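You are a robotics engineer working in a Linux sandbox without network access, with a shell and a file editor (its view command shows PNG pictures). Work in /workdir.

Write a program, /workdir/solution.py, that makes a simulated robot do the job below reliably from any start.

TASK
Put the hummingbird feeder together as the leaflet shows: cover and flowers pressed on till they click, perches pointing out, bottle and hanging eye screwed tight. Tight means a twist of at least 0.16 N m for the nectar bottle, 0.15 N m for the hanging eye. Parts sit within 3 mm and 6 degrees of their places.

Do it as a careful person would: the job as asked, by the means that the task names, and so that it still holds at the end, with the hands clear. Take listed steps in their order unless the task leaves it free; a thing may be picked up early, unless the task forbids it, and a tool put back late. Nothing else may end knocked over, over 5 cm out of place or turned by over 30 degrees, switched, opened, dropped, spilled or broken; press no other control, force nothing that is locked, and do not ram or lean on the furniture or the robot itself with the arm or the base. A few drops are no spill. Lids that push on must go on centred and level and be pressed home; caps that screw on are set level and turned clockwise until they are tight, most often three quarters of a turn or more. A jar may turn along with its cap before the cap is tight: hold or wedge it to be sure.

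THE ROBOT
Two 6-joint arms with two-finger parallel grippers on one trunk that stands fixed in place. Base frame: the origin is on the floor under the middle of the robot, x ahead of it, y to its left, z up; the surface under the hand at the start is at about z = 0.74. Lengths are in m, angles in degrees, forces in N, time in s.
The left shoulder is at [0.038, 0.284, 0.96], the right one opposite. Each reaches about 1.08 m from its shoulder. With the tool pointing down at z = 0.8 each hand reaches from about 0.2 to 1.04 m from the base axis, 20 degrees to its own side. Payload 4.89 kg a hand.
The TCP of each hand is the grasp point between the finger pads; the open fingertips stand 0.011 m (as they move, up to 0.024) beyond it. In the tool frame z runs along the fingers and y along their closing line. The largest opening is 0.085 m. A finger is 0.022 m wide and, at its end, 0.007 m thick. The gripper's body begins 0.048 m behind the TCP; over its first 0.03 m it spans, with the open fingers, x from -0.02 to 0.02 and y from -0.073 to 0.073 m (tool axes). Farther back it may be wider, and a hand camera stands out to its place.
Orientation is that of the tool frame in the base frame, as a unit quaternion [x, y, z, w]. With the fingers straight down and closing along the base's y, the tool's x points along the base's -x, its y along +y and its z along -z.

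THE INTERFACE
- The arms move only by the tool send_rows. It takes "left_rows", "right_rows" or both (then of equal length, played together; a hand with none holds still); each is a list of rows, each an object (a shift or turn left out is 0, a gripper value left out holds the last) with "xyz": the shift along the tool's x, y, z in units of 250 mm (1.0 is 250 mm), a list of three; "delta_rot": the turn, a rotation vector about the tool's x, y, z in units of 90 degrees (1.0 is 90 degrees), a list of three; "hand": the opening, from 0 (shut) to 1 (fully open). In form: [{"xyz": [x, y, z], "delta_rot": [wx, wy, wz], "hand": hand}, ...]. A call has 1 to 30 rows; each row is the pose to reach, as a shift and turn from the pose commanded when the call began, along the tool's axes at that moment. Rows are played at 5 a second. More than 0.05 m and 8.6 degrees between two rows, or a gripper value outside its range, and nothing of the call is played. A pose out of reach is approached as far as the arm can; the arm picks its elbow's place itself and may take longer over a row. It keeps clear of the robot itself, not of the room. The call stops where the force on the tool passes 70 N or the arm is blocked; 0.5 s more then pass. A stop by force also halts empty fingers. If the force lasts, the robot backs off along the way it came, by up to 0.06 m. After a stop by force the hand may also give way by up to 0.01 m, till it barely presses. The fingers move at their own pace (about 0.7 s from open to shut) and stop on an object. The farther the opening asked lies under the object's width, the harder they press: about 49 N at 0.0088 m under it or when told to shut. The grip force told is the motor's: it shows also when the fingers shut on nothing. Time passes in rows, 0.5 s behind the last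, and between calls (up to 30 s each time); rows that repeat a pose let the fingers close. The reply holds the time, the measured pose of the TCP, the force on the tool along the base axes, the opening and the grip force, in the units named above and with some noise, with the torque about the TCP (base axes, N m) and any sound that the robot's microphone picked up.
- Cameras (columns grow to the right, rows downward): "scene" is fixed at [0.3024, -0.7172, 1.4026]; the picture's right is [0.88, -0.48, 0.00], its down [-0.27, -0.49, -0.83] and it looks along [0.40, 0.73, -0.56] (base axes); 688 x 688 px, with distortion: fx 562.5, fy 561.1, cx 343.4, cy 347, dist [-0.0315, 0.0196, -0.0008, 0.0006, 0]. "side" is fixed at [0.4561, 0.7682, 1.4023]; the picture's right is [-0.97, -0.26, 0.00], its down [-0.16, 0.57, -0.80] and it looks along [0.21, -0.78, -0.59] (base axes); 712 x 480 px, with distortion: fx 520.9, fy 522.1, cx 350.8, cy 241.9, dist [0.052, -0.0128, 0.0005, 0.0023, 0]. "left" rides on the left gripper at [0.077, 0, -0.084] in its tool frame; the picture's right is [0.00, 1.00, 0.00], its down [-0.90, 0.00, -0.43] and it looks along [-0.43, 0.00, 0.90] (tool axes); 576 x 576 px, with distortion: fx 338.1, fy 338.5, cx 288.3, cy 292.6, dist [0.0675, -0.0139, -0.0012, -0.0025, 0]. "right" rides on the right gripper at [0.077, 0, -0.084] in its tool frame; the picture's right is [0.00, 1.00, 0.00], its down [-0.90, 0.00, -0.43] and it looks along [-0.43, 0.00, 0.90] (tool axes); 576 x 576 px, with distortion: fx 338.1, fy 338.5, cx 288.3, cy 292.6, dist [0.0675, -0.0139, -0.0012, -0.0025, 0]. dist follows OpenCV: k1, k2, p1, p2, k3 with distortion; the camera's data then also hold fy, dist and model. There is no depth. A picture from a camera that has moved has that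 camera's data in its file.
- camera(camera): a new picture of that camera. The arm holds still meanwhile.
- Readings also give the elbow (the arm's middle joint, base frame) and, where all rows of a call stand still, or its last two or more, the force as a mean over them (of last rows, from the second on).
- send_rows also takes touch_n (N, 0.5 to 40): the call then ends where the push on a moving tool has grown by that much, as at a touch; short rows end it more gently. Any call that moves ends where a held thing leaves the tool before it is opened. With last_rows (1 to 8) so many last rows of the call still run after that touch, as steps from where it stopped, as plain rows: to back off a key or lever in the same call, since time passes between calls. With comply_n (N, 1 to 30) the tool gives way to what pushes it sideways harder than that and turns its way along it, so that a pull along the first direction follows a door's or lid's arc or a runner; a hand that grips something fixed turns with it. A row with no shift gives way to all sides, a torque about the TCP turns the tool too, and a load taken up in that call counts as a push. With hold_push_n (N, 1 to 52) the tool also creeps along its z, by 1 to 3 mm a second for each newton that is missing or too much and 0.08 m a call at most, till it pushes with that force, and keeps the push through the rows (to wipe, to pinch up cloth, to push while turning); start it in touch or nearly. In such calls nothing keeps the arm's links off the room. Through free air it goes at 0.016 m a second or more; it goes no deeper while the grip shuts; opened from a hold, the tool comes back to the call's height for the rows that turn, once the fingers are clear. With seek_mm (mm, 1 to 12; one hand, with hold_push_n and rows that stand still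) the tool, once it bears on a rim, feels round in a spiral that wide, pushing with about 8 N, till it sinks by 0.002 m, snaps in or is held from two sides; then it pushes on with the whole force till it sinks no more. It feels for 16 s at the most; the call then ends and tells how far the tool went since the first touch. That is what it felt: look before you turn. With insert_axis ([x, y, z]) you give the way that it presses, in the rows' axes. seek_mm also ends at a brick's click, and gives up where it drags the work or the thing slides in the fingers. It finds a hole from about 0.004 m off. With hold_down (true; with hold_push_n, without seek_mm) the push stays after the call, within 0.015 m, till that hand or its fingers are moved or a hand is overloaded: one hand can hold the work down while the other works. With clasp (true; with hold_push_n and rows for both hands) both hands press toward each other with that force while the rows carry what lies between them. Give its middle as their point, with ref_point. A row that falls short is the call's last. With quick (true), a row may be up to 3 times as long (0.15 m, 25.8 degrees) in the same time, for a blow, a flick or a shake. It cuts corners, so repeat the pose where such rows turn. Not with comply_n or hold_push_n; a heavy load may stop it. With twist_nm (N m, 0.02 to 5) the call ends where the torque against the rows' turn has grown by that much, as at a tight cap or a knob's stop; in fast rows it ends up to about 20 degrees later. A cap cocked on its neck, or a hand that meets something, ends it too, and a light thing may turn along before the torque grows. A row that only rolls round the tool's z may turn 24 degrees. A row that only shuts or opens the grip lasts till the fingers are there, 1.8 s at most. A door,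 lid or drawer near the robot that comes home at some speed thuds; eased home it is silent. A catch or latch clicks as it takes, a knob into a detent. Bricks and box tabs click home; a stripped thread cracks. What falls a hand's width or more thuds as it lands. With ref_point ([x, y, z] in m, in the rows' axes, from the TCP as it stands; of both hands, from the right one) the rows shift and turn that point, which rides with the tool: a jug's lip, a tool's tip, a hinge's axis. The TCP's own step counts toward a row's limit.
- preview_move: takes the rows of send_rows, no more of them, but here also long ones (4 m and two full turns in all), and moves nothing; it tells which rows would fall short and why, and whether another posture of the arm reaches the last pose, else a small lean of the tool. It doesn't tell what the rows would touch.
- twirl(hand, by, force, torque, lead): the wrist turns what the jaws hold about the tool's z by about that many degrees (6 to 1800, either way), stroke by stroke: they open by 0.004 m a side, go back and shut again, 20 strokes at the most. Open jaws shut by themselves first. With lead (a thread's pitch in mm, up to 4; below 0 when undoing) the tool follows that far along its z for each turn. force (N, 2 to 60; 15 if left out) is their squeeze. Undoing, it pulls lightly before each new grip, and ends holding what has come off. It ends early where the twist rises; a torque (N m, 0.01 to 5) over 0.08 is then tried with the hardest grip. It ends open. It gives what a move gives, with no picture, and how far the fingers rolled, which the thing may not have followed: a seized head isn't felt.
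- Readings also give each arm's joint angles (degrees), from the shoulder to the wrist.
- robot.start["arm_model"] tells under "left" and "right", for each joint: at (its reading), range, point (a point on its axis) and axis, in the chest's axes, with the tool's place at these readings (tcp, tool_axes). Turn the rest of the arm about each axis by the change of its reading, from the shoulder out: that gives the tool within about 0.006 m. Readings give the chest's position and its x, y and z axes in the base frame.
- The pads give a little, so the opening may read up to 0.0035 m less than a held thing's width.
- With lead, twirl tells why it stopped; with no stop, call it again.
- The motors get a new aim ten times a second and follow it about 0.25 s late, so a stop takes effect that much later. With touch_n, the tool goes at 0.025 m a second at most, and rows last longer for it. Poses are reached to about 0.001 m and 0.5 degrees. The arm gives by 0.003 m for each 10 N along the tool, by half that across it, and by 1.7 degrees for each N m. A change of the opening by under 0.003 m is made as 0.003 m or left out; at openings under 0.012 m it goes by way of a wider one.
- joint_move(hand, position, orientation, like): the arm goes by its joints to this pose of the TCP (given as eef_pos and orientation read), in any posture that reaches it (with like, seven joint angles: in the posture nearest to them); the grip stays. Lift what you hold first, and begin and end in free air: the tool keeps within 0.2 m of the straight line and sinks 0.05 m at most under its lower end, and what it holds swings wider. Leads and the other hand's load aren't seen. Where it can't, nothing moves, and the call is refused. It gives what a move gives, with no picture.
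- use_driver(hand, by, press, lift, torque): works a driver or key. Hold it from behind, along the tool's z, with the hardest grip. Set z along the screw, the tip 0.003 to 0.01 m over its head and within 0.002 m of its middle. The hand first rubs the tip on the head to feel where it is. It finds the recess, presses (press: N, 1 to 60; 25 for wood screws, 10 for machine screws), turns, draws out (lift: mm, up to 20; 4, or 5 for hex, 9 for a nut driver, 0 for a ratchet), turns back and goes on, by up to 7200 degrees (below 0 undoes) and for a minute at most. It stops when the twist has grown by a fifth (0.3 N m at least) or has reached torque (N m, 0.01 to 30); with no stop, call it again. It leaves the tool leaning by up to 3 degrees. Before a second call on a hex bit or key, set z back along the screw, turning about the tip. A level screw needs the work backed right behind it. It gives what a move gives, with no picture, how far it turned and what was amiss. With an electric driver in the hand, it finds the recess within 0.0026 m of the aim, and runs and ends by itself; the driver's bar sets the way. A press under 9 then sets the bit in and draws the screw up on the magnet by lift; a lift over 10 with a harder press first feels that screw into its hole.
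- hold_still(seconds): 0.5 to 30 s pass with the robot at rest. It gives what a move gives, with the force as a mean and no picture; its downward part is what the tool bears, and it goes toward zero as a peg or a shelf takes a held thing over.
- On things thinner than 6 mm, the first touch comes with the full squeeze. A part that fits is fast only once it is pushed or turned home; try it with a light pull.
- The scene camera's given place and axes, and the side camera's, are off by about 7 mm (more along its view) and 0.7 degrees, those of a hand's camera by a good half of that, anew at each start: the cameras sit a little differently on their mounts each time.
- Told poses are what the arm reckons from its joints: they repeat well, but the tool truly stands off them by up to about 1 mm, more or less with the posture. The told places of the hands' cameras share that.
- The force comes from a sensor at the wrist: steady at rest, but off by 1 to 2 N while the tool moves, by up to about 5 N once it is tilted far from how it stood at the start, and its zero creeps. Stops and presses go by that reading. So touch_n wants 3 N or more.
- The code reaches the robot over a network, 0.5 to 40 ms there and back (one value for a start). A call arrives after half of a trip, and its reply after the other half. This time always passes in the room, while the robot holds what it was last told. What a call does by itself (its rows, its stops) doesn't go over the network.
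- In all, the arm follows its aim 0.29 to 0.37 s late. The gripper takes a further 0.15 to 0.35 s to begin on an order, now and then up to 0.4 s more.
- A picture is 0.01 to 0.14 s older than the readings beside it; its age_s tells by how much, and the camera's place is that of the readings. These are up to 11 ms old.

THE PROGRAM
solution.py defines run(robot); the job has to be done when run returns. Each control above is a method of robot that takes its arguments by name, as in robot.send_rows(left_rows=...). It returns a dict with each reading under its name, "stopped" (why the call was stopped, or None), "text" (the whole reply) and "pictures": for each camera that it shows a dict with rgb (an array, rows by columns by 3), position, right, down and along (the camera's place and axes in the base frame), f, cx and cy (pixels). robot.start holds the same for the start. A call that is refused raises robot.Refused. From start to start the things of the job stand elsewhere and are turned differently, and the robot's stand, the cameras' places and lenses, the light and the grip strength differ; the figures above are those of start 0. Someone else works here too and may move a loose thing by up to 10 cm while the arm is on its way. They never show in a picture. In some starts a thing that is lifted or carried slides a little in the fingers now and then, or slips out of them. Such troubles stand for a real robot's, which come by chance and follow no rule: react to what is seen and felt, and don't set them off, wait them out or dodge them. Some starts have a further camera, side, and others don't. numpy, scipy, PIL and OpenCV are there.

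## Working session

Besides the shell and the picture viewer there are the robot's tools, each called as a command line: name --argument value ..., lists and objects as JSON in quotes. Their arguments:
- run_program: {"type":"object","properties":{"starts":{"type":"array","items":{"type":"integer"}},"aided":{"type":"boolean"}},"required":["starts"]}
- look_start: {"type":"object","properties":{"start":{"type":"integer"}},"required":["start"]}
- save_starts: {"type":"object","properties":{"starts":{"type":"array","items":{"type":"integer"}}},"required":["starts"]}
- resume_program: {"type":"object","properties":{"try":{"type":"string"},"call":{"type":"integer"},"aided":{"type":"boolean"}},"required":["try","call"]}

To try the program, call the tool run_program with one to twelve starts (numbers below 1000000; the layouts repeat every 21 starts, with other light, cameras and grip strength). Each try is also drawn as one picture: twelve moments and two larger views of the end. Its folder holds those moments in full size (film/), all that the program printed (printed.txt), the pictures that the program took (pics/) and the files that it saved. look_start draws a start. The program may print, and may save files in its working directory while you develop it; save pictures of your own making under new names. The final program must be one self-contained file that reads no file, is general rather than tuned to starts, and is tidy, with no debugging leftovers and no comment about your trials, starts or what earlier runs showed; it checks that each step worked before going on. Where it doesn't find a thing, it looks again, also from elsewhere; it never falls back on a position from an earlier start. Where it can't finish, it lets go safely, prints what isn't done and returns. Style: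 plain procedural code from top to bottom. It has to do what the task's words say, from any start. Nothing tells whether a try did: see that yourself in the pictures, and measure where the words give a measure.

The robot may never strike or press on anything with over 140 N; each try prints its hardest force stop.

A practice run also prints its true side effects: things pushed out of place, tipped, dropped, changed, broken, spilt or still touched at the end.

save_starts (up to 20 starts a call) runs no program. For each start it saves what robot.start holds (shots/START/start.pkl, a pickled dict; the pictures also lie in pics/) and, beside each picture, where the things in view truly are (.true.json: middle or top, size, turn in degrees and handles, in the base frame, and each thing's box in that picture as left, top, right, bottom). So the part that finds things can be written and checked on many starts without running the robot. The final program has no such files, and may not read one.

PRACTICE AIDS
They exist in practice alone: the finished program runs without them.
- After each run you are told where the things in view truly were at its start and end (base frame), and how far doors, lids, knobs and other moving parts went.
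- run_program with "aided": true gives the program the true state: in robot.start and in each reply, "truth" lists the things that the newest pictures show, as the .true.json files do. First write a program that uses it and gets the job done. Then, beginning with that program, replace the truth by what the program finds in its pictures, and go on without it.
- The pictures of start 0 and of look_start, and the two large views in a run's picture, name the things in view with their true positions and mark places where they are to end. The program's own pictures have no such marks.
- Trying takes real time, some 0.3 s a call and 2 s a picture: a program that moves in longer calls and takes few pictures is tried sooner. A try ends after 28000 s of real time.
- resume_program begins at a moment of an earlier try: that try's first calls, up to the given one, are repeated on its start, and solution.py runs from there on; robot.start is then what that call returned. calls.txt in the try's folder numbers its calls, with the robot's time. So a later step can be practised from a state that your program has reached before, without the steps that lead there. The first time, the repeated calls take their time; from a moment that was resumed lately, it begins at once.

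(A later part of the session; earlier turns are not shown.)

```bash
cd /workdir; cat > show.py <<'E'
import pickle,json,glob,numpy as np
s=pickle.load(open('shots/0/start.pkl','rb'))
for k,v in s.items():
    if k=='pictures':
        for c,p in v.items(): print(c,{a:(b.shape if a=='rgb' else b) for a,b in p.items()})
    else: print(k,repr(v))
for i in range(21):
    T={}
    for f in glob.glob(f'shots/{i}/pics/*.true.json'):
        for t in json.load(open(f))['things']:
            T[(t['name'],tuple(t['centre']))]=t
    try: s=pickle.load(open(f'shots/{i}/start.pkl','rb'))
    except: continue
    print('---',i,list(s['pictures']),s['left_eef_pos'],s['right_eef_pos'],s['chest position'] if 'chest position' in s else '')
    for k in sorted(T):
        t=T[k];print('  ',t['name'],t['centre'],t['size'],t['yaw'],t['tilt'],t['foot_top_z'],{a:b for a,b in t.items() if a not in('name','centre','size','yaw','tilt','foot_top_z','box')} or '')
E
python3 show.py > all.txt; head -c 28000 all.txt; pip list 2>/dev/null
```

```text
stopped None
text 'clock: 0.0\nleft_eef_pos: [0.5205, 0.208, 1.078]\nleft_orientation: [0.0, 1.0, 0.0, 0.0]\nleft_contact_force: [0.0, 0.0, 0.0]\nleft_moment: [0.0, 0.0, 0.0]\nleft_gripper_width: 0.0853\nleft_finger_force: 0.0\nleft_joint angles: [9.3, 0.3, 0.0, 99.3, 99.6, 90.0, 9.3]\nleft_elbow: [0.061, 0.4129, 1.385]\nright_eef_pos: [0.6565, -0.2784, 1.0868]\nright_orientation: [0.001, 1.0, 0.0, 0.0]\nright_contact_force: [0.0, 0.0, 0.0]\nright_moment: [0.0, 0.0, 0.0]\nright_gripper_width: 0.0853\nright_finger_force: 0.0\nright_joint angles: [0.8, 14.8, 0.0, 81.3, 96.2, 90.0, 0.8]\nright_elbow: [0.1681, -0.4122, 1.3709]\nchest position: [0.0001, 0.0, 0.9599]\nchest axes: [[1.0, -0.0004, 0.0], [0.0004, 1.0, 0.0], [0.0, 0.0, 1.0]]'
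clock 0.0
left_eef_pos [0.5205, 0.208, 1.078]
left_orientation [0.0, 1.0, 0.0, 0.0]
left_contact_force [0.0, 0.0, 0.0]
left_moment [0.0, 0.0, 0.0]
left_gripper_width 0.0853
left_finger_force 0.0
left_joint angles [9.3, 0.3, 0.0, 99.3, 99.6, 90.0, 9.3]
left_elbow [0.061, 0.4129, 1.385]
right_eef_pos [0.6565, -0.2784, 1.0868]
right_orientation [0.001, 1.0, 0.0, 0.0]
right_contact_force [0.0, 0.0, 0.0]
right_moment [0.0, 0.0, 0.0]
right_gripper_width 0.0853
right_finger_force 0.0
right_joint angles [0.8, 14.8, 0.0, 81.3, 96.2, 90.0, 0.8]
right_elbow [0.1681, -0.4122, 1.3709]
chest position [0.0001, 0.0, 0.9599]
chest axes [[1.0, -0.0004, 0.0], [0.0004, 1.0, 0.0], [0.0, 0.0, 1.0]]
scene {'position': array([ 0.3024, -0.7172,  1.4026]), 'right': array([ 0.8768, -0.4808,  0.    ]), 'down': array([-0.2688, -0.4901, -0.8292]), 'along': array([ 0.3987,  0.727 , -0.559 ]), 'f': 562.5, 'cx': 343.4, 'cy': 347.0, 'fy': 561.1, 'dist': array([-0.0315,  0.0196, -0.0008,  0.0006,  0.    ]), 'model': 'radial', 'age_s': 0.129, 'rgb': (688, 688, 3)}
right {'position': array([ 0.579 , -0.2782,  1.1716]), 'right': array([ 3.e-04,  1.e+00, -4.e-04]), 'down': array([ 9.021e-01, -1.000e-04,  4.315e-01]), 'along': array([ 4.315e-01, -6.000e-04, -9.021e-01]), 'f': 338.1, 'cx': 288.3, 'cy': 292.6, 'fy': 338.5, 'dist': array([ 0.0675, -0.0139, -0.0012, -0.0025,  0.    ]), 'model': 'radial', 'age_s': 0.121, 'rgb': (576, 576, 3)}
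left {'position': array([0.4443, 0.2082, 1.1625]), 'right': array([ 2.e-04,  1.e+00, -3.e-04]), 'down': array([ 9.023e-01, -1.000e-04,  4.311e-01]), 'along': array([ 4.311e-01, -4.000e-04, -9.023e-01]), 'f': 338.1, 'cx': 288.3, 'cy': 292.6, 'fy': 338.5, 'dist': array([ 0.0675, -0.0139, -0.0012, -0.0025,  0.    ]), 'model': 'radial', 'age_s': 0.119, 'rgb': (576, 576, 3)}
side {'position': array([0.4561, 0.7682, 1.4023]), 'right': array([-0.9652, -0.2615,  0.    ]), 'down': array([-0.1556,  0.5743, -0.8037]), 'along': array([ 0.2102, -0.7758, -0.595 ]), 'f': 520.9, 'cx': 350.8, 'cy': 241.9, 'fy': 522.1, 'dist': array([ 0.052 , -0.0128,  0.0005,  0.0023,  0.    ]), 'model': 'radial', 'age_s': 0.116, 'rgb': (480, 712, 3)}
arm_model {'left': {'at': [9.34, 0.27, 0.0, 99.26, 99.56, 89.99, 9.33], 'range': [[-170.0, 170.0], [-95.0, 112.0], [0.0, 0.0], [2.0, 164.0], [-66.0, 273.0], [-170.0, 170.0], [-175.0, 175.0]], 'point': [[0.06, 0.42, 0.0], [0.0376, 0.2838, 0.0], [0.0376, 0.2838, 0.0], [0.0609, 0.4128, 0.425], [0.4423, 0.35, 0.36], [0.4217, 0.2247, 0.36], [0.5204, 0.2084, 0.2601]], 'axis': [[0.0, 0.0, -1.0], [0.1624, 0.9867, 0.0], [0.0, 0.0, 0.0], [0.1624, 0.9867, 0.0], [-0.1624, -0.9867, 0.0], [0.9867, -0.1624, 0.0004], [-0.0003, 0.0003, 1.0]], 'slides': [False, False, False, False, False, False, False], 'tcp': [0.5205, 0.2084, 0.118], 'tool_axes': [[-1.0, 0.0003, -0.0003], [0.0003, 1.0, -0.0003], [0.0003, -0.0003, -1.0]]}, 'right': {'at': [0.78, 14.82, 0.0, 81.34, 96.2, 90.02, 0.8], 'range': [[-170.0, 170.0], [-95.0, 112.0], [0.0, 0.0], [2.0, 164.0], [-66.0, 273.0], [-170.0, 170.0], [-175.0, 175.0]], 'point': [[0.06, -0.42, 0.0], [0.0581, -0.282, 0.0], [0.0581, -0.282, 0.0], [0.1686, -0.4115, 0.4109], [0.5583, -0.4062, 0.3688], [0.5566, -0.2793, 0.3688], [0.6566, -0.2779, 0.2689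]], 'axis': [[0.0, 0.0, 1.0], [-0.0135, 0.9999, 0.0], [0.0, 0.0, 0.0], [-0.0135, 0.9999, 0.0], [0.0135, -0.9999, 0.0], [-0.9999, -0.0135, -0.0008], [0.0008, -0.0004, -1.0]], 'slides': [False, False, False, False, False, False, False], 'tcp': [0.6568, -0.278, 0.1269], 'tool_axes': [[-1.0, 0.0005, -0.0008], [0.0005, 1.0, -0.0004], [0.0008, -0.0004, -1.0]]}}
--- 0 ['scene', 'right', 'left', 'side'] [0.5205, 0.208, 1.078] [0.6565, -0.2784, 1.0868] [0.0001, 0.0, 0.9599]
   ant moat [0.903, 0.077, 0.748] [0.054, 0.054, 0.016] 119.0 0 [0.74, 0.756] 
   feeder cover [0.737, 0.212, 0.754] [0.155, 0.155, 0.028] -87.0 0 [0.74, 0.768] 
   feeding flower [0.649, -0.23, 0.751] [0.025, 0.024, 0.022] 84.0 0 [0.74, 0.762] 
   feeding flower [0.843, -0.37, 0.751] [0.025, 0.024, 0.022] 21.0 0 [0.74, 0.762] 
   feeding flower [0.861, -0.089, 0.751] [0.025, 0.024, 0.022] 107.0 0 [0.74, 0.762] 
   feeding flower [0.869, -0.311, 0.751] [0.025, 0.024, 0.022] 94.0 0 [0.74, 0.762] 
   flower holder [0.755, -0.265, 0.747] [0.184, 0.04, 0.014] -90.0 0 [0.74, 0.754] 
   hanging eye [0.843, -0.156, 0.747] [0.029, 0.016, 0.044] 140.0 98 [0.736, 0.758] 
   nectar basin [0.715, -0.027, 0.754] [0.12, 0.12, 0.028] 3.0 0 [0.74, 0.768] 
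   nectar bottle [0.897, -0.245, 0.768] [0.056, 0.056, 0.126] -68.0 90 [0.74, 0.796] 
   perch [0.587, 0.345, 0.754] [0.048, 0.04, 0.029] 158.0 0 [0.739, 0.768] 
   perch [0.617, -0.163, 0.754] [0.048, 0.04, 0.029] -125.0 0 [0.739, 0.768] 
   perch [0.692, 0.08, 0.754] [0.048, 0.04, 0.029] -19.0 0 [0.739, 0.768] 
   perch [0.886, 0.312, 0.754] [0.048, 0.04, 0.029] 180.0 0 [0.739, 0.768] 
--- 1 ['scene', 'right', 'left', 'side'] [0.6247, 0.2596, 1.0795] [0.6651, -0.1815, 1.0206] [-0.0001, 0.0001, 0.96]
   ant moat [0.929, -0.337, 0.748] [0.054, 0.054, 0.016] 45.0 0 [0.74, 0.756] 
   bottle holder [0.94, -0.16, 0.753] [0.076, 0.076, 0.026] -90.0 0 [0.74, 0.766] 
   feeder cover [0.909, 0.184, 0.754] [0.155, 0.155, 0.028] 25.0 0 [0.74, 0.768] 
   feeding flower [0.588, -0.19, 0.751] [0.025, 0.024, 0.022] 48.0 0 [0.74, 0.762] 
   feeding flower [0.813, -0.21, 0.751] [0.025, 0.024, 0.022] 52.0 0 [0.74, 0.762] 
   feeding flower [0.819, -0.277, 0.751] [0.025, 0.024, 0.022] -98.0 0 [0.74, 0.762] 
   feeding flower [0.992, -0.071, 0.751] [0.025, 0.024, 0.022] 20.0 0 [0.74, 0.762] 
   flower holder [0.755, -0.215, 0.747] [0.184, 0.04, 0.014] -90.0 0 [0.74, 0.754] 
   hanging eye [0.847, -0.152, 0.747] [0.029, 0.016, 0.044] 68.0 98 [0.736, 0.758] 
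   nectar basin [0.874, -0.023, 0.754] [0.12, 0.12, 0.028] -148.0 0 [0.74, 0.768] 
   nectar bottle [0.71, -0.035, 0.768] [0.056, 0.056, 0.126] -119.0 90 [0.74, 0.796] 
   perch [0.696, 0.309, 0.754] [0.048, 0.04, 0.029] 69.0 0 [0.739, 0.768] 
   perch [0.719, 0.085, 0.754] [0.048, 0.04, 0.029] 73.0 0 [0.739, 0.768] 
   perch [0.723, 0.394, 0.754] [0.048, 0.04, 0.029] -18.0 0 [0.739, 0.768] 
   perch [0.752, 0.176, 0.754] [0.048, 0.04, 0.029] -101.0 0 [0.739, 0.768] 
--- 2 ['scene', 'right', 'left', 'side'] [0.5529, 0.2405, 0.9877] [0.6307, -0.2666, 0.9784] [0.0003, 0.0001, 0.9599]
   ant moat [0.877, -0.417, 0.748] [0.054, 0.054, 0.016] -170.0 0 [0.74, 0.756] 
   bottle holder [0.937, -0.211, 0.753] [0.076, 0.076, 0.026] -85.0 0 [0.74, 0.766] 
   feeder cover [0.831, 0.155, 0.754] [0.155, 0.155, 0.028] -79.0 0 [0.74, 0.768] 
   feeding flower [0.696, 0.039, 0.751] [0.025, 0.024, 0.022] -143.0 0 [0.74, 0.762] 
   feeding flower [0.774, -0.444, 0.751] [0.025, 0.024, 0.022] 145.0 0 [0.74, 0.762] 
   feeding flower [0.782, 0.031, 0.751] [0.025, 0.024, 0.022] -56.0 0 [0.74, 0.762] 
   feeding flower [0.829, -0.253, 0.751] [0.025, 0.024, 0.022] -64.0 0 [0.74, 0.762] 
   flower holder [0.755, -0.265, 0.747] [0.184, 0.04, 0.014] -90.0 0 [0.74, 0.754] 
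   hanging eye [0.839, -0.172, 0.747] [0.029, 0.016, 0.044] 81.0 98 [0.736, 0.758] 
   nectar basin [0.878, -0.037, 0.754] [0.12, 0.12, 0.028] -88.0 0 [0.74, 0.768] 
   nectar bottle [0.999, -0.17, 0.768] [0.056, 0.056, 0.126] -5.0 90 [0.728, 0.808] 
   perch [0.553, 0.25, 0.754] [0.048, 0.04, 0.029] -68.0 0 [0.739, 0.768] 
   perch [0.591, 0.003, 0.754] [0.048, 0.04, 0.029] -26.0 0 [0.739, 0.768] 
   perch [0.614, 0.131, 0.754] [0.048, 0.04, 0.029] -71.0 0 [0.739, 0.768] 
   perch [0.808, 0.291, 0.754] [0.048, 0.04, 0.029] -175.0 0 [0.739, 0.768] 
--- 3 ['scene', 'right', 'left', 'side'] [0.5924, 0.2497, 1.0057] [0.5208, -0.2068, 1.0805] [-0.0001, -0.0, 0.9599]
   ant moat [0.884, -0.325, 0.748] [0.054, 0.054, 0.016] 166.0 0 [0.74, 0.756] 
   feeder cover [0.806, 0.231, 0.754] [0.155, 0.155, 0.028] -74.0 0 [0.74, 0.768] 
   feeding flower [0.668, 0.083, 0.751] [0.025, 0.024, 0.022] 80.0 0 [0.74, 0.762] 
   feeding flower [0.67, -0.268, 0.751] [0.025, 0.024, 0.022] -147.0 0 [0.74, 0.762] 
   feeding flower [0.74, 0.104, 0.751] [0.025, 0.024, 0.022] 35.0 0 [0.74, 0.762] 
   feeding flower [0.808, -0.019, 0.751] [0.025, 0.024, 0.022] 169.0 0 [0.74, 0.762] 
   flower holder [0.755, -0.215, 0.747] [0.184, 0.04, 0.014] -90.0 0 [0.74, 0.754] 
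   hanging eye [0.838, -0.157, 0.747] [0.029, 0.016, 0.044] 137.0 98 [0.736, 0.758] 
   nectar basin [0.919, -0.015, 0.754] [0.12, 0.12, 0.028] -82.0 0 [0.74, 0.768] 
   nectar bottle [0.604, -0.281, 0.768] [0.056, 0.056, 0.126] 10.0 90 [0.74, 0.796] 
   perch [0.647, 0.255, 0.754] [0.048, 0.04, 0.029] -164.0 0 [0.739, 0.768] 
   perch [0.718, -0.017, 0.754] [0.048, 0.04, 0.029] -41.0 0 [0.739, 0.768] 
   perch [0.777, 0.427, 0.754] [0.048, 0.04, 0.029] -35.0 0 [0.739, 0.768] 
   perch [0.868, 0.419, 0.754] [0.048, 0.04, 0.029] -5.0 0 [0.739, 0.768] 
--- 4 ['scene', 'right', 'left', 'side'] [0.5718, 0.3291, 1.0592] [0.5884, -0.1889, 1.0692] [0.0001, -0.0002, 0.9598]
   ant moat [0.773, -0.373, 0.748] [0.054, 0.054, 0.016] -24.0 0 [0.74, 0.756] 
   feeder cover [0.869, 0.229, 0.754] [0.155, 0.155, 0.028] 175.0 0 [0.74, 0.768] 
   feeding flower [0.849, -0.155, 0.751] [0.025, 0.024, 0.022] -61.0 0 [0.74, 0.762] 
   feeding flower [0.852, -0.045, 0.751] [0.025, 0.024, 0.022] 76.0 0 [0.74, 0.762] 
   feeding flower [0.904, 0.09, 0.751] [0.025, 0.024, 0.022] 154.0 0 [0.74, 0.762] 
   feeding flower [0.914, -0.034, 0.751] [0.025, 0.024, 0.022] 53.0 0 [0.74, 0.762] 
   flower holder [0.713, -0.209, 0.747] [0.184, 0.04, 0.014] -78.0 0 [0.74, 0.754] 
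   hanging eye [0.836, -0.231, 0.747] [0.029, 0.016, 0.044] -10.0 98 [0.736, 0.758] 
   nectar basin [0.698, 0.033, 0.754] [0.12, 0.12, 0.028] -106.0 0 [0.74, 0.768] 
   nectar bottle [0.784, -0.276, 0.768] [0.056, 0.056, 0.126] -3.0 90 [0.729, 0.808] 
   perch [0.721, 0.249, 0.754] [0.048, 0.04, 0.029] 82.0 0 [0.739, 0.768] 
   perch [0.723, 0.335, 0.754] [0.048, 0.04, 0.029] 62.0 0 [0.739, 0.768] 
   perch [0.82, 0.39, 0.754] [0.048, 0.04, 0.029] 34.0 0 [0.739, 0.768] 
   perch [0.829, 0.088, 0.754] [0.048, 0.04, 0.029] -77.0 0 [0.739, 0.768] 
--- 5 ['scene', 'right', 'left', 'side'] [0.6457, 0.2053, 0.993] [0.6379, -0.3558, 1.0261] [-0.0001, 0.0001, 0.9599]
   ant moat [0.847, -0.246, 0.748] [0.054, 0.054, 0.016] 105.0 0 [0.74, 0.756] 
   feeder cover [0.882, 0.179, 0.754] [0.155, 0.155, 0.028] 107.0 0 [0.74, 0.768] 
   feeding flower [0.628, -0.148, 0.751] [0.025, 0.024, 0.022] 16.0 0 [0.74, 0.762] 
   feeding flower [0.802, -0.082, 0.751] [0.025, 0.024, 0.022] -142.0 0 [0.74, 0.762] 
   feeding flower [0.861, -0.031, 0.751] [0.025, 0.024, 0.022] 111.0 0 [0.74, 0.762] 
   feeding flower [0.955, -0.247, 0.751] [0.025, 0.024, 0.022] 16.0 0 [0.74, 0.762] 
   flower holder [0.73, -0.233, 0.747] [0.184, 0.04, 0.014] -77.0 0 [0.74, 0.754] 
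   hanging eye [0.92, -0.312, 0.747] [0.029, 0.016, 0.044] 178.0 98 [0.736, 0.758] 
   nectar basin [0.959, -0.031, 0.754] [0.12, 0.12, 0.028] 5.0 0 [0.74, 0.768] 
   nectar bottle [0.787, -0.445, 0.768] [0.056, 0.056, 0.126] 97.0 90 [0.729, 0.807] 
   perch [0.649, 0.13, 0.754] [0.048, 0.04, 0.029] -133.0 0 [0.739, 0.768] 
   perch [0.767, 0.33, 0.754] [0.048, 0.04, 0.029] -6.0 0 [0.739, 0.768] 
   perch [0.771, 0.006, 0.754] [0.048, 0.04, 0.029] 175.0 0 [0.739, 0.768] 
   perch [0.865, 0.367, 0.754] [0.048, 0.04, 0.029] -63.0 0 [0.739, 0.768] 
--- 6 ['scene', 'right', 'left', 'side'] [0.5146, 0.2222, 1.0502] [0.5651, -0.2245, 1.0351] [0.0001, -0.0002, 0.9602]
   ant moat [0.632, -0.306, 0.748] [0.054, 0.054, 0.016] 174.0 0 [0.74, 0.756] 
   feeder cover [0.874, 0.364, 0.754] [0.155, 0.155, 0.028] 69.0 0 [0.74, 0.768] 
   feeding flower [0.633, -0.141, 0.751] [0.025, 0.024, 0.022] -13.0 0 [0.74, 0.762] 
   feeding flower [0.698, -0.033, 0.751] [0.025, 0.024, 0.022] 110.0 0 [0.74, 0.762] 
   feeding flower [0.956, -0.114, 0.751] [0.025, 0.024, 0.022] 99.0 0 [0.74, 0.762] 
   feeding flower [0.958, -0.399, 0.751] [0.025, 0.024, 0.022] 176.0 0 [0.74, 0.762] 
   flower holder [0.755, -0.265, 0.747] [0.184, 0.04, 0.014] -90.0 0 [0.74, 0.754] 
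   hanging eye [0.86, -0.441, 0.747] [0.029, 0.016, 0.044] -65.0 98 [0.736, 0.758] 
   nectar basin [0.849, -0.067, 0.754] [0.12, 0.12, 0.028] 102.0 0 [0.74, 0.768] 
   nectar bottle [0.842, 0.069, 0.768] [0.056, 0.056, 0.126] -81.0 90 [0.74, 0.796] 
   perch [0.635, -0.056, 0.754] [0.048, 0.04, 0.029] -14.0 0 [0.739, 0.768] 
   perch [0.728, 0.218, 0.754] [0.048, 0.04, 0.029] 22.0 0 [0.739, 0.768] 
   perch [0.944, 0.12, 0.754] [0.048, 0.04, 0.029] -29.0 0 [0.739, 0.768] 
   perch [0.991, -0.009, 0.754] [0.048, 0.04, 0.029] -98.0 0 [0.739, 0.768] 
--- 7 ['scene', 'right', 'left', 'side'] [0.5367, 0.1614, 1.0481] [0.5184, -0.2124, 1.072] [-0.0, 0.0001, 0.9599]
   ant moat [0.882, -0.373, 0.748] [0.054, 0.054, 0.016] -76.0 0 [0.74, 0.756] 
   feeder cover [0.914, 0.168, 0.754] [0.155, 0.155, 0.028] 102.0 0 [0.74, 0.768] 
   feeding flower [0.601, -0.399, 0.751] [0.025, 0.024, 0.022] 98.0 0 [0.74, 0.762] 
   feeding flower [0.617, -0.037, 0.751] [0.025, 0.024, 0.022] 12.0 0 [0.74, 0.762] 
   feeding flower [0.819, -0.302, 0.751] [0.025, 0.024, 0.022] 1.0 0 [0.74, 0.762] 
   feeding flower [1.008, 0.015, 0.751] [0.025, 0.024, 0.022] 149.0 0 [0.74, 0.762] 
   flower holder [0.755, -0.265, 0.747] [0.184, 0.04, 0.014] -90.0 0 [0.74, 0.754] 
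   hanging eye [0.969, -0.352, 0.747] [0.029, 0.016, 0.044] 155.0 98 [0.736, 0.758] 
   nectar basin [0.767, -0.068, 0.754] [0.12, 0.12, 0.028] -143.0 0 [0.74, 0.768] 
   nectar bottle [1.01, -0.061, 0.768] [0.056, 0.056, 0.126] -138.0 90 [0.738, 0.798] 
   perch [0.651, 0.21, 0.754] [0.048, 0.04, 0.029] 31.0 0 [0.739, 0.768] 
   perch [0.704, 0.354, 0.754] [0.048, 0.04, 0.029] 75.0 0 [0.739, 0.768] 
   perch [0.717, 0.124, 0.754] [0.048, 0.04, 0.029] -101.0 0 [0.739, 0.768] 
   perch [0.976, 0.383, 0.754] [0.048, 0.04, 0.029] 96.0 0 [0.739, 0.768] 
--- 8 ['scene', 'right', 'left', 'side'] [0.6394, 0.2645, 1.0681] [0.6334, -0.2767, 1.0566] [0.0001, 0.0001, 0.9599]
   ant moat [0.893, -0.283, 0.748] [0.054, 0.054, 0.016] -90.0 0 [0.74, 0.756] 
   feeder cover [0.872, 0.229, 0.754] [0.155, 0.155, 0.028] -157.0 0 [0.74, 0.768] 
   feeding flower [0.689, -0.358, 0.751] [0.025, 0.024, 0.022] 68.0 0 [0.74, 0.762] 
   feeding flower [0.839, -0.419, 0.751] [0.025, 0.024, 0.022] -38.0 0 [0.74, 0.762] 
   feeding flower [0.88, -0.214, 0.751] [0.025, 0.024, 0.022] -130.0 0 [0.74, 0.762] 
   feeding flower [0.976, -0.359, 0.751] [0.025, 0.024, 0.022] -138.0 0 [0.74, 0.762] 
   flower holder [0.805, -0.265, 0.747] [0.184, 0.04, 0.014] -90.0 0 [0.74, 0.754] 
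   hanging eye [0.716, -0.093, 0.747] [0.029, 0.016, 0.044] -91.0 98 [0.736, 0.758] 
   nectar basin [0.95, -0.055, 0.754] [0.12, 0.12, 0.028] -112.0 0 [0.74, 0.768] 
   nectar bottle [0.955, -0.197, 0.778] [0.056, 0.056, 0.126] -42.0 90 [0.748, 0.808] 
   perch [0.701, 0.002, 0.754] [0.048, 0.04, 0.029] -172.0 0 [0.739, 0.768] 
   perch [0.715, 0.122, 0.754] [0.048, 0.04, 0.029] 9.0 0 [0.739, 0.768] 
   perch [0.779, -0.018, 0.754] [0.048, 0.04, 0.029] -156.0 0 [0.739, 0.768] 
   perch [0.847, 0.064, 0.754] [0.048, 0.04, 0.029] 10.0 0 [0.739, 0.768] 
--- 9 ['scene', 'right', 'left', 'side'] [0.5351, 0.1679, 1.0594] [0.5816, -0.2652, 0.9911] [-0.0002, -0.0001, 0.96]
   ant moat [0.848, -0.212, 0.748] [0.054, 0.054, 0.016] 77.0 0 [0.74, 0.756] 
   bottle holder [0.94, -0.21, 0.753] [0.076, 0.076, 0.026] -90.0 0 [0.74, 0.766] 
   feeder cover [0.861, 0.14, 0.754] [0.155, 0.155, 0.028] -87.0 0 [0.74, 0.768] 
   feeding flower [0.622, -0.057, 0.751] [0.025, 0.024, 0.022] -153.0 0 [0.74, 0.762] 
   feeding flower [0.763, -0.015, 0.751] [0.025, 0.024, 0.022] 145.0 0 [0.74, 0.762] 
   feeding flower [0.86, -0.281, 0.751] [0.025, 0.024, 0.022] -162.0 0 [0.74, 0.762] 
   feeding flower [0.897, -0.427, 0.751] [0.025, 0.024, 0.022] 140.0 0 [0.74, 0.762] 
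   flower holder [0.778, -0.268, 0.747] [0.184, 0.04, 0.014] -90.0 0 [0.74, 0.754] 
   hanging eye [0.717, -0.46, 0.747] [0.029, 0.016, 0.044] 17.0 98 [0.736, 0.758] 
   nectar basin [0.906, -0.055, 0.754] [0.12, 0.12, 0.028] 151.0 0 [0.74, 0.768] 
   nectar bottle [0.7, -0.202, 0.768] [0.056, 0.056, 0.126] -36.0 90 [0.74, 0.796] 
   perch [0.604, 0.243, 0.754] [0.048, 0.04, 0.029] -35.0 0 [0.739, 0.768] 
   perch [0.614, 0.142, 0.754] [0.048, 0.04, 0.029] 78.0 0 [0.739, 0.768] 
   perch [0.691, -0.022, 0.754] [0.048, 0.04, 0.029] -18.0 0 [0.739, 0.768] 
   perch [0.955, 0.324, 0.754] [0.048, 0.04, 0.029] -77.0 0 [0.739, 0.768] 
--- 10 ['scene', 'right', 'left', 'side'] [0.5803, 0.3254, 0.9888] [0.5385, -0.1556, 1.0602] [-0.0, 0.0, 0.9602]
   ant moat [0.918, -0.236, 0.748] [0.054, 0.054, 0.016] 40.0 0 [0.74, 0.756] 
   feeder cover [0.885, 0.284, 0.754] [0.155, 0.155, 0.028] -38.0 0 [0.74, 0.768] 
   feeding flower [0.67, -0.223, 0.751] [0.025, 0.024, 0.022] 101.0 0 [0.74, 0.762] 
   feeding flower [0.691, -0.103, 0.751] [0.025, 0.024, 0.022] -70.0 0 [0.74, 0.762] 
   feeding flower [0.84, -0.086, 0.751] [0.025, 0.024, 0.022] 46.0 0 [0.74, 0.762] 
   feeding flower [0.884, -0.001, 0.751] [0.025, 0.024, 0.022] 151.0 0 [0.74, 0.762] 
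   flower holder [0.755, -0.165, 0.747] [0.184, 0.04, 0.014] -90.0 0 [0.74, 0.754] 
   hanging eye [0.96, 0.123, 0.747] [0.029, 0.016, 0.044] 131.0 98 [0.736, 0.758] 
   nectar basin [0.764, 0.047, 0.754] [0.12, 0.12, 0.028] 39.0 0 [0.74, 0.768] 
   nectar bottle [0.784, -0.337, 0.768] [0.056, 0.056, 0.126] -133.0 90 [0.74, 0.796] 
   perch [0.612, 0.122, 0.754] [0.048, 0.04, 0.029] 166.0 0 [0.739, 0.768] 
   perch [0.614, 0.346, 0.754] [0.048, 0.04, 0.029] -133.0 0 [0.739, 0.768] 
   perch [0.641, 0.243, 0.754] [0.048, 0.04, 0.029] -161.0 0 [0.739, 0.768] 
   perch [0.73, 0.49, 0.754] [0.048, 0.04, 0.029] 28.0 0 [0.739, 0.768] 
--- 11 ['scene', 'right', 'left', 'side'] [0.7155, 0.3499, 1.0132] [0.6696, -0.2475, 1.0051] [-0.0001, 0.0, 0.9599]
   ant moat [0.603, -0.027, 0.748] [0.054, 0.054, 0.016] -174.0 0 [0.74, 0.756] 
   bottle holder [0.927, -0.123, 0.753] [0.076, 0.076, 0.026] -94.0 0 [0.74, 0.766] 
   feeder cover [0.879, 0.235, 0.754] [0.155, 0.155, 0.028] -73.0 0 [0.74, 0.768] 
   feeding flower [0.78, -0.245, 0.75] [0.025, 0.024, 0.022] 63.0 120 [0.734, 0.766] 
   feeding flower [0.847, -0.119, 0.751] [0.025, 0.024, 0.022] -79.0 0 [0.74, 0.762] 
   feeding flower [0.928, -0.337, 0.751] [0.025, 0.024, 0.022] -28.0 0 [0.74, 0.762] 
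   feeding flower [0.934, 0.015, 0.751] [0.025, 0.024, 0.022] -124.0 0 [0.74, 0.762] 
   flower holder [0.738, -0.177, 0.747] [0.184, 0.04, 0.014] -92.0 0 [0.74, 0.754] 
   hanging eye [0.844, -0.391, 0.747] [0.029, 0.016, 0.044] 166.0 98 [0.736, 0.758] 
   nectar basin [0.745, 0.049, 0.754] [0.12, 0.12, 0.028] 4.0 0 [0.74, 0.768] 
   nectar bottle [0.923, -0.22, 0.768] [0.056, 0.056, 0.126] -81.0 90 [0.74, 0.796] 
   perch [0.636, 0.23, 0.754] [0.048, 0.04, 0.029] -123.0 0 [0.739, 0.768] 
   perch [0.716, 0.417, 0.754] [0.048, 0.04, 0.029] -60.0 0 [0.739, 0.768] 
   perch [0.844, 0.027, 0.754] [0.048, 0.04, 0.029] -90.0 0 [0.739, 0.768] 
   perch [0.943, 0.385, 0.754] [0.048, 0.04, 0.029] -36.0 0 [0.739, 0.768] 
--- 12 ['scene', 'right', 'left', 'side'] [0.6747, 0.2591, 1.02] [0.6474, -0.2326, 1.0033] [0.0, -0.0001, 0.9599]
   ant moat [0.96, 0.0, 0.748] [0.054, 0.054, 0.016] -169.0 0 [0.74, 0.756] 
   bottle holder [0.971, -0.165, 0.753] [0.076, 0.076, 0.026] -89.0 0 [0.74, 0.766] 
   feeder cover [0.91, 0.202, 0.754] [0.155, 0.155, 0.028] -61.0 0 [0.74, 0.768] 
   feeding flower [0.595, -0.232, 0.751] [0.025, 0.024, 0.022] -137.0 0 [0.74, 0.762] 
   feeding flower [0.674, -0.349, 0.751] [0.025, 0.024, 0.022] -157.0 0 [0.74, 0.762] 
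   feeding flower [0.69, -0.152, 0.751] [0.025, 0.024, 0.022] 80.0 0 [0.74, 0.762] 
   feeding flower [0.79, -0.339, 0.751] [0.025, 0.024, 0.022] 155.0 0 [0.74, 0.762] 
   flower holder [0.755, -0.215, 0.747] [0.184, 0.04, 0.014] -90.0 0 [0.74, 0.754] 
   hanging eye [0.844, -0.148, 0.747] [0.029, 0.016, 0.044] -135.0 98 [0.736, 0.758] 
   nectar basin [0.791, -0.021, 0.754] [0.12, 0.12, 0.028] 97.0 0 [0.74, 0.768] 
   nectar bottle [0.939, -0.236, 0.768] [0.056, 0.056, 0.126] -18.0 90 [0.74, 0.796] 
   perch [0.565, 0.049, 0.754] [0.048, 0.04, 0.029] -45.0 0 [0.739, 0.768] 
   perch [0.631, 0.322, 0.754] [0.048, 0.04, 0.029] 21.0 0 [0.739, 0.768] 
   perch [0.748, 0.271, 0.754] [0.048, 0.04, 0.029] -31.0 0 [0.739, 0.768] 
   perch [0.762, 0.391, 0.754] [0.048, 0.04, 0.029] -69.0 0 [0.739, 0.768] 
--- 13 ['scene', 'right', 'left', 'side'] [0.4998, 0.2536, 1.0834] [0.538, -0.157, 1.0196] [-0.0001, 0.0, 0.9602]
   ant moat [0.702, -0.033, 0.748] [0.054, 0.054, 0.016] 64.0 0 [0.74, 0.756] 
   feeder cover [0.888, 0.228, 0.754] [0.155, 0.155, 0.028] -40.0 0 [0.74, 0.768] 
   feeding flower [0.856, -0.152, 0.751] [0.025, 0.024, 0.022] 119.0 0 [0.74, 0.762] 
   feeding flower [0.86, -0.097, 0.751] [0.025, 0.024, 0.022] 31.0 0 [0.74, 0.762] 
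   feeding flower [0.911, -0.116, 0.751] [0.025, 0.024, 0.022] 102.0 0 [0.74, 0.762] 
   feeding flower [0.94, -0.414, 0.75] [0.025, 0.024, 0.022] 19.0 41 [0.734, 0.767] 
   flower holder [0.755, -0.215, 0.747] [0.184, 0.04, 0.014] -90.0 0 [0.74, 0.754] 
   hanging eye [0.733, -0.374, 0.747] [0.029, 0.016, 0.044] 28.0 98 [0.736, 0.758] 
   nectar basin [0.88, 0.018, 0.754] [0.12, 0.12, 0.028] -65.0 0 [0.74, 0.768] 
   nectar bottle [0.958, -0.338, 0.768] [0.056, 0.056, 0.126] -87.0 90 [0.733, 0.803] 
   perch [0.631, 0.317, 0.754] [0.048, 0.04, 0.029] 24.0 0 [0.739, 0.768] 
   perch [0.727, 0.121, 0.754] [0.048, 0.04, 0.029] 133.0 0 [0.739, 0.768] 
   perch [0.734, 0.318, 0.754] [0.048, 0.04, 0.029] -95.0 0 [0.739, 0.768] 
   perch [0.994, 0.408, 0.754] [0.048, 0.04, 0.029] -62.0 0 [0.739, 0.768] 
--- 14 ['scene', 'right', 'left', 'side'] [0.5426, 0.2601, 1.0186] [0.5969, -0.2066, 1.0164] [0.0, -0.0, 0.96]
   ant moat [0.689, -0.154, 0.748] [0.054, 0.054, 0.016] 49.0 0 [0.74, 0.756] 
   feeder cover [0.958, 0.204, 0.754] [0.155, 0.155, 0.028] -69.0 0 [0.74, 0.768] 
   feeding flower [0.667, 0.009, 0.751] [0.025, 0.024, 0.022] -39.0 0 [0.74, 0.762] 
   feeding flower [0.779, 0.11, 0.751] [0.025, 0.024, 0.022] 112.0 0 [0.74, 0.762] 
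   feeding flower [0.875, -0.375, 0.751] [0.025, 0.024, 0.022] 43.0 0 [0.74, 0.762] 
   feeding flower [0.92, -0.128, 0.751] [0.025, 0.024, 0.022] -22.0 0 [0.74, 0.762] 
   flower holder [0.805, -0.215, 0.747] [0.184, 0.04, 0.014] -90.0 0 [0.74, 0.754] 
   hanging eye [0.882, -0.239, 0.747] [0.029, 0.016, 0.044] -99.0 98 [0.736, 0.758] 
   nectar basin [0.827, 0.003, 0.754] [0.12, 0.12, 0.028] 85.0 0 [0.74, 0.768] 
   nectar bottle [0.994, -0.029, 0.768] [0.056, 0.056, 0.126] 27.0 90 [0.74, 0.796] 
   perch [0.69, 0.248, 0.754] [0.048, 0.04, 0.029] 59.0 0 [0.739, 0.768] 
   perch [0.792, 0.2, 0.754] [0.048, 0.04, 0.029] -87.0 0 [0.739, 0.768] 
   perch [0.84, 0.356, 0.754] [0.048, 0.04, 0.029] 119.0 0 [0.739, 0.768] 
   perch [0.912, 0.456, 0.754] [0.048, 0.04, 0.029] -44.0 0 [0.739, 0.768] 
--- 15 ['scene', 'right', 'left', 'side'] [0.5456, 0.3031, 1.0501] [0.5653, -0.2248, 1.0196] [0.0, 0.0, 0.9599]
   ant moat [0.975, -0.375, 0.748] [0.054, 0.054, 0.016] 99.0 0 [0.74, 0.756] 
   feeder cover [0.889, 0.261, 0.754] [0.155, 0.155, 0.028] -104.0 0 [0.74, 0.768] 
   feeding flower [0.683, -0.038, 0.751] [0.025, 0.024, 0.022] 175.0 0 [0.74, 0.762] 
   feeding flower [0.728, -0.009, 0.751] [0.025, 0.024, 0.022] -8.0 0 [0.74, 0.762] 
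   feeding flower [0.776, 0.056, 0.751] [0.025, 0.024, 0.022] -12.0 0 [0.74, 0.762] 
   feeding flower [0.784, -0.006, 0.751] [0.025, 0.024, 0.022] -15.0 0 [0.74, 0.762] 
   flower holder [0.755, -0.265, 0.747] [0.184, 0.04, 0.014] -90.0 0 [0.74, 0.754] 
   hanging eye [0.83, -0.21, 0.747] [0.029, 0.016, 0.044] -75.0 98 [0.735, 0.758] 
   nectar basin [0.909, 0.002, 0.754] [0.12, 0.12, 0.028] 178.0 0 [0.74, 0.768] 
   nectar bottle [0.897, -0.219, 0.772] [0.056, 0.056, 0.126] 113.0 96 [0.727, 0.817] 
   perch [0.602, 0.19, 0.754] [0.048, 0.04, 0.029] -113.0 0 [0.739, 0.768] 
   perch [0.632, 0.103, 0.754] [0.048, 0.04, 0.029] -6.0 0 [0.739, 0.768] 
   perch [0.776, 0.401, 0.754] [0.048, 0.04, 0.029] 67.0 0 [0.739, 0.768] 
   perch [0.777, -0.086, 0.754] [0.048, 0.04, 0.029] 103.0 0 [0.739, 0.768] 
--- 16 ['scene', 'right', 'left', 'side'] [0.6297, 0.1558, 0.9861] [0.5158, -0.2197, 1.0105] [0.0, -0.0, 0.9601]
   ant moat [0.913, -0.494, 0.748] [0.054, 0.054, 0.016] 98.0 0 [0.74, 0.756] 
   feeder cover [0.865, 0.065, 0.754] [0.155, 0.155, 0.028] 4.0 0 [0.74, 0.768] 
   feeding flower [0.67, -0.372, 0.751] [0.025, 0.024, 0.022] -8.0 0 [0.74, 0.762] 
   feeding flower [0.881, -0.339, 0.751] [0.025, 0.024, 0.022] -48.0 0 [0.74, 0.762] 
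   feeding flower [0.925, -0.393, 0.751] [0.025, 0.024, 0.022] 75.0 0 [0.74, 0.762] 
   feeding flower [1.04, -0.301, 0.751] [0.025, 0.024, 0.022] -70.0 0 [0.74, 0.762] 
   flower holder [0.755, -0.315, 0.747] [0.184, 0.04, 0.014] -90.0 0 [0.74, 0.754] 
   hanging eye [0.728, -0.116, 0.747] [0.029, 0.016, 0.044] -98.0 98 [0.736, 0.758] 
   nectar basin [0.854, -0.108, 0.754] [0.12, 0.12, 0.028] -90.0 0 [0.74, 0.768] 
   nectar bottle [0.834, -0.22, 0.768] [0.056, 0.056, 0.126] 106.0 90 [0.74, 0.796] 
   perch [0.629, 0.301, 0.754] [0.048, 0.04, 0.029] -152.0 0 [0.739, 0.768] 
   perch [0.82, 0.199, 0.754] [0.048, 0.04, 0.029] -14.0 0 [0.739, 0.768] 
   perch [0.977, -0.126, 0.754] [0.048, 0.04, 0.029] 126.0 0 [0.739, 0.768] 
   perch [1.068, 0.249, 0.754] [0.048, 0.04, 0.029] -18.0 0 [0.739, 0.768] 
--- 17 ['scene', 'right', 'left', 'side'] [0.5969, 0.1873, 1.0768] [0.5661, -0.3425, 0.9882] [-0.0001, -0.0001, 0.96]
   ant moat [0.675, -0.328, 0.748] [0.054, 0.054, 0.016] -140.0 0 [0.74, 0.756] 
   feeder cover [0.846, 0.108, 0.754] [0.155, 0.155, 0.028] -78.0 0 [0.74, 0.768] 
   feeding flower [0.775, -0.058, 0.751] [0.025, 0.024, 0.022] -86.0 0 [0.74, 0.762] 
   feeding flower [0.837, -0.313, 0.751] [0.025, 0.024, 0.022] 129.0 0 [0.74, 0.762] 
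   feeding flower [0.948, -0.303, 0.751] [0.025, 0.024, 0.022] 1.0 0 [0.74, 0.762] 
   feeding flower [1.006, -0.285, 0.751] [0.025, 0.024, 0.022] -110.0 0 [0.74, 0.762] 
   flower holder [0.755, -0.215, 0.747] [0.184, 0.04, 0.014] -90.0 0 [0.74, 0.754] 
   hanging eye [1.055, -0.228, 0.747] [0.029, 0.016, 0.044] -24.0 98 [0.736, 0.758] 
   nectar basin [0.613, 0.013, 0.754] [0.12, 0.12, 0.028] 101.0 0 [0.74, 0.768] 
   nectar bottle [0.858, -0.101, 0.768] [0.056, 0.056, 0.126] 117.0 90 [0.74, 0.796] 
   perch [0.602, 0.224, 0.754] [0.048, 0.04, 0.029] -125.0 0 [0.739, 0.768] 
   perch [0.672, 0.144, 0.754] [0.048, 0.04, 0.029] -48.0 0 [0.739, 0.768] 
   perch [0.825, 0.327, 0.754] [0.048, 0.04, 0.029] 64.0 0 [0.739, 0.768] 
   perch [0.941, 0.337, 0.754] [0.048, 0.04, 0.029] -11.0 0 [0.739, 0.768] 
--- 18 ['scene', 'right', 'left', 'side'] [0.6061, 0.3476, 1.0282] [0.6365, -0.1682, 1.0806] [0.0, -0.0001, 0.9599]
   ant moat [0.662, 0.008, 0.748] [0.054, 0.054, 0.016] 118.0 0 [0.74, 0.756] 
   feeder cover [0.913, 0.25, 0.754] [0.155, 0.155, 0.028] -82.0 0 [0.74, 0.768] 
   feeding flower [0.861, -0.118, 0.751] [0.025, 0.024, 0.022] 21.0 0 [0.74, 0.762] 
   feeding flower [0.867, -0.05, 0.751] [0.025, 0.024, 0.022] -102.0 0 [0.74, 0.762] 
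   feeding flower [0.933, -0.283, 0.751] [0.025, 0.024, 0.022] -143.0 0 [0.74, 0.762] 
   feeding flower [0.989, -0.249, 0.751] [0.025, 0.024, 0.022] -70.0 0 [0.74, 0.7
```

```bash
cd /workdir; tail -c 4500 all.txt; python3 -m pip list 2>/dev/null; mkdir -p v; python3 -c "
from PIL import Image
ims=[Image.open(f'shots/{i}/pics/000_side.png') for i in range(21)]
print([i.size for i in ims])
W=Image.new('RGB',(712*3,480*3))
for k in range(9): W.paste(ims[k].resize((712,480)),((k%3)*712,(k//3)*480))
W.save('v/sides.png')
a=Image.open('shots/0/pics/000_scene.png').crop((450,190,688,450)).resize((238*4,260*4),Image.LANCZOS);a.save('v/leaf.png')
"
```

```text
, 0.754] 
   hanging eye [1.055, -0.228, 0.747] [0.029, 0.016, 0.044] -24.0 98 [0.736, 0.758] 
   nectar basin [0.613, 0.013, 0.754] [0.12, 0.12, 0.028] 101.0 0 [0.74, 0.768] 
   nectar bottle [0.858, -0.101, 0.768] [0.056, 0.056, 0.126] 117.0 90 [0.74, 0.796] 
   perch [0.602, 0.224, 0.754] [0.048, 0.04, 0.029] -125.0 0 [0.739, 0.768] 
   perch [0.672, 0.144, 0.754] [0.048, 0.04, 0.029] -48.0 0 [0.739, 0.768] 
   perch [0.825, 0.327, 0.754] [0.048, 0.04, 0.029] 64.0 0 [0.739, 0.768] 
   perch [0.941, 0.337, 0.754] [0.048, 0.04, 0.029] -11.0 0 [0.739, 0.768] 
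--- 18 ['scene', 'right', 'left', 'side'] [0.6061, 0.3476, 1.0282] [0.6365, -0.1682, 1.0806] [0.0, -0.0001, 0.9599]
   ant moat [0.662, 0.008, 0.748] [0.054, 0.054, 0.016] 118.0 0 [0.74, 0.756] 
   feeder cover [0.913, 0.25, 0.754] [0.155, 0.155, 0.028] -82.0 0 [0.74, 0.768] 
   feeding flower [0.861, -0.118, 0.751] [0.025, 0.024, 0.022] 21.0 0 [0.74, 0.762] 
   feeding flower [0.867, -0.05, 0.751] [0.025, 0.024, 0.022] -102.0 0 [0.74, 0.762] 
   feeding flower [0.933, -0.283, 0.751] [0.025, 0.024, 0.022] -143.0 0 [0.74, 0.762] 
   feeding flower [0.989, -0.249, 0.751] [0.025, 0.024, 0.022] -70.0 0 [0.74, 0.762] 
   flower holder [0.755, -0.165, 0.747] [0.184, 0.04, 0.014] -90.0 0 [0.74, 0.754] 
   hanging eye [0.645, -0.152, 0.747] [0.029, 0.016, 0.044] 141.0 98 [0.736, 0.758] 
   nectar basin [0.801, 0.063, 0.754] [0.12, 0.12, 0.028] -83.0 0 [0.74, 0.768] 
   nectar bottle [0.973, -0.024, 0.768] [0.056, 0.056, 0.126] -7.0 90 [0.74, 0.796] 
   perch [0.644, 0.139, 0.754] [0.048, 0.04, 0.029] 11.0 0 [0.739, 0.768] 
   perch [0.683, 0.328, 0.754] [0.048, 0.04, 0.029] 178.0 0 [0.739, 0.768] 
   perch [0.84, 0.382, 0.754] [0.048, 0.04, 0.029] -73.0 0 [0.739, 0.768] 
   perch [0.916, 0.428, 0.754] [0.048, 0.04, 0.029] 34.0 0 [0.739, 0.768] 
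--- 19 ['scene', 'right', 'left', 'side'] [0.5331, 0.1732, 1.042] [0.6696, -0.3069, 1.0697] [0.0, 0.0, 0.96]
   ant moat [0.619, -0.142, 0.748] [0.054, 0.054, 0.016] -155.0 0 [0.74, 0.756] 
   bottle holder [0.94, -0.26, 0.753] [0.076, 0.076, 0.026] -90.0 0 [0.74, 0.766] 
   feeder cover [0.922, 0.123, 0.754] [0.155, 0.155, 0.028] -40.0 0 [0.74, 0.768] 
   feeding flower [0.64, -0.413, 0.751] [0.025, 0.024, 0.022] 66.0 0 [0.74, 0.762] 
   feeding flower [0.819, -0.292, 0.751] [0.025, 0.024, 0.022] -63.0 0 [0.74, 0.762] 
   feeding flower [0.959, -0.332, 0.751] [0.025, 0.024, 0.022] 39.0 0 [0.74, 0.762] 
   feeding flower [0.969, -0.424, 0.751] [0.025, 0.024, 0.022] 160.0 0 [0.74, 0.762] 
   flower holder [0.755, -0.315, 0.747] [0.184, 0.04, 0.014] -90.0 0 [0.74, 0.754] 
   hanging eye [1.01, -0.087, 0.747] [0.029, 0.016, 0.044] -89.0 98 [0.736, 0.758] 
   nectar basin [0.86, -0.094, 0.754] [0.12, 0.12, 0.028] -78.0 0 [0.74, 0.768] 
   nectar bottle [0.863, -0.426, 0.768] [0.056, 0.056, 0.126] 121.0 90 [0.74, 0.796] 
   perch [0.653, 0.085, 0.754] [0.048, 0.04, 0.029] -149.0 0 [0.739, 0.768] 
   perch [0.687, 0.336, 0.754] [0.048, 0.04, 0.029] 53.0 0 [0.739, 0.768] 
   perch [0.741, -0.158, 0.754] [0.048, 0.04, 0.029] 173.0 0 [0.739, 0.768] 
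   perch [0.766, 0.259, 0.754] [0.048, 0.04, 0.029] 155.0 0 [0.739, 0.768] 
--- 20 ['scene', 'right', 'left', 'side'] [0.6536, 0.2983, 0.984] [0.6472, -0.2716, 0.9857] [-0.0001, -0.0001, 0.96]
   ant moat [0.996, -0.062, 0.748] [0.054, 0.054, 0.016] -74.0 0 [0.74, 0.756] 
   bottle holder [0.94, -0.21, 0.753] [0.076, 0.076, 0.026] -90.0 0 [0.74, 0.766] 
   feeder cover [0.9, 0.115, 0.754] [0.155, 0.155, 0.028] -92.0 0 [0.74, 0.768] 
   feeding flower [0.762, -0.053, 0.751] [0.025, 0.024, 0.022] -46.0 0 [0.74, 0.762] 
   feeding flower [0.773, -0.457, 0.751] [0.025, 0.024, 0.022] 162.0 0 [0.74, 0.762] 
   feeding flower [0.79, -0.279, 0.751] [0.025, 0.024, 0.022] 78.0 0 [0.74, 0.762] 
   feeding flower [1.035, -0.131, 0.751] [0.025, 0.024, 0.022] -55.0 0 [0.74, 0.762] 
   flower holder [0.705, -0.255, 0.747] [0.184, 0.04, 0.014] -86.0 0 [0.74, 0.754] 
   hanging eye [0.962, -0.365, 0.747] [0.029, 0.016, 0.044] 54.0 98 [0.736, 0.758] 
   nectar basin [0.86, -0.096, 0.754] [0.12, 0.12, 0.028] -88.0 0 [0.74, 0.768] 
   nectar bottle [0.631, -0.269, 0.768] [0.056, 0.056, 0.126] 11.0 90 [0.74, 0.796] 
   perch [0.696, -0.092, 0.754] [0.048, 0.04, 0.029] -42.0 0 [0.739, 0.768] 
   perch [0.768, 0.279, 0.754] [0.048, 0.04, 0.029] 48.0 0 [0.739, 0.768] 
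   perch [0.768, 0.39, 0.754] [0.048, 0.04, 0.029] 170.0 0 [0.739, 0.768] 
   perch [0.887, 0.339, 0.754] [0.048, 0.04, 0.029] 151.0 0 [0.739, 0.768] 
[(712, 480), (712, 480), (712, 480), (712, 480), (712, 480), (712, 480), (712, 480), (712, 480), (712, 480), (712, 480), (712, 480), (712, 480), (712, 480), (712, 480), (712, 480), (712, 480), (712, 480), (712, 480), (712, 480), (712, 480), (712, 480)]
```

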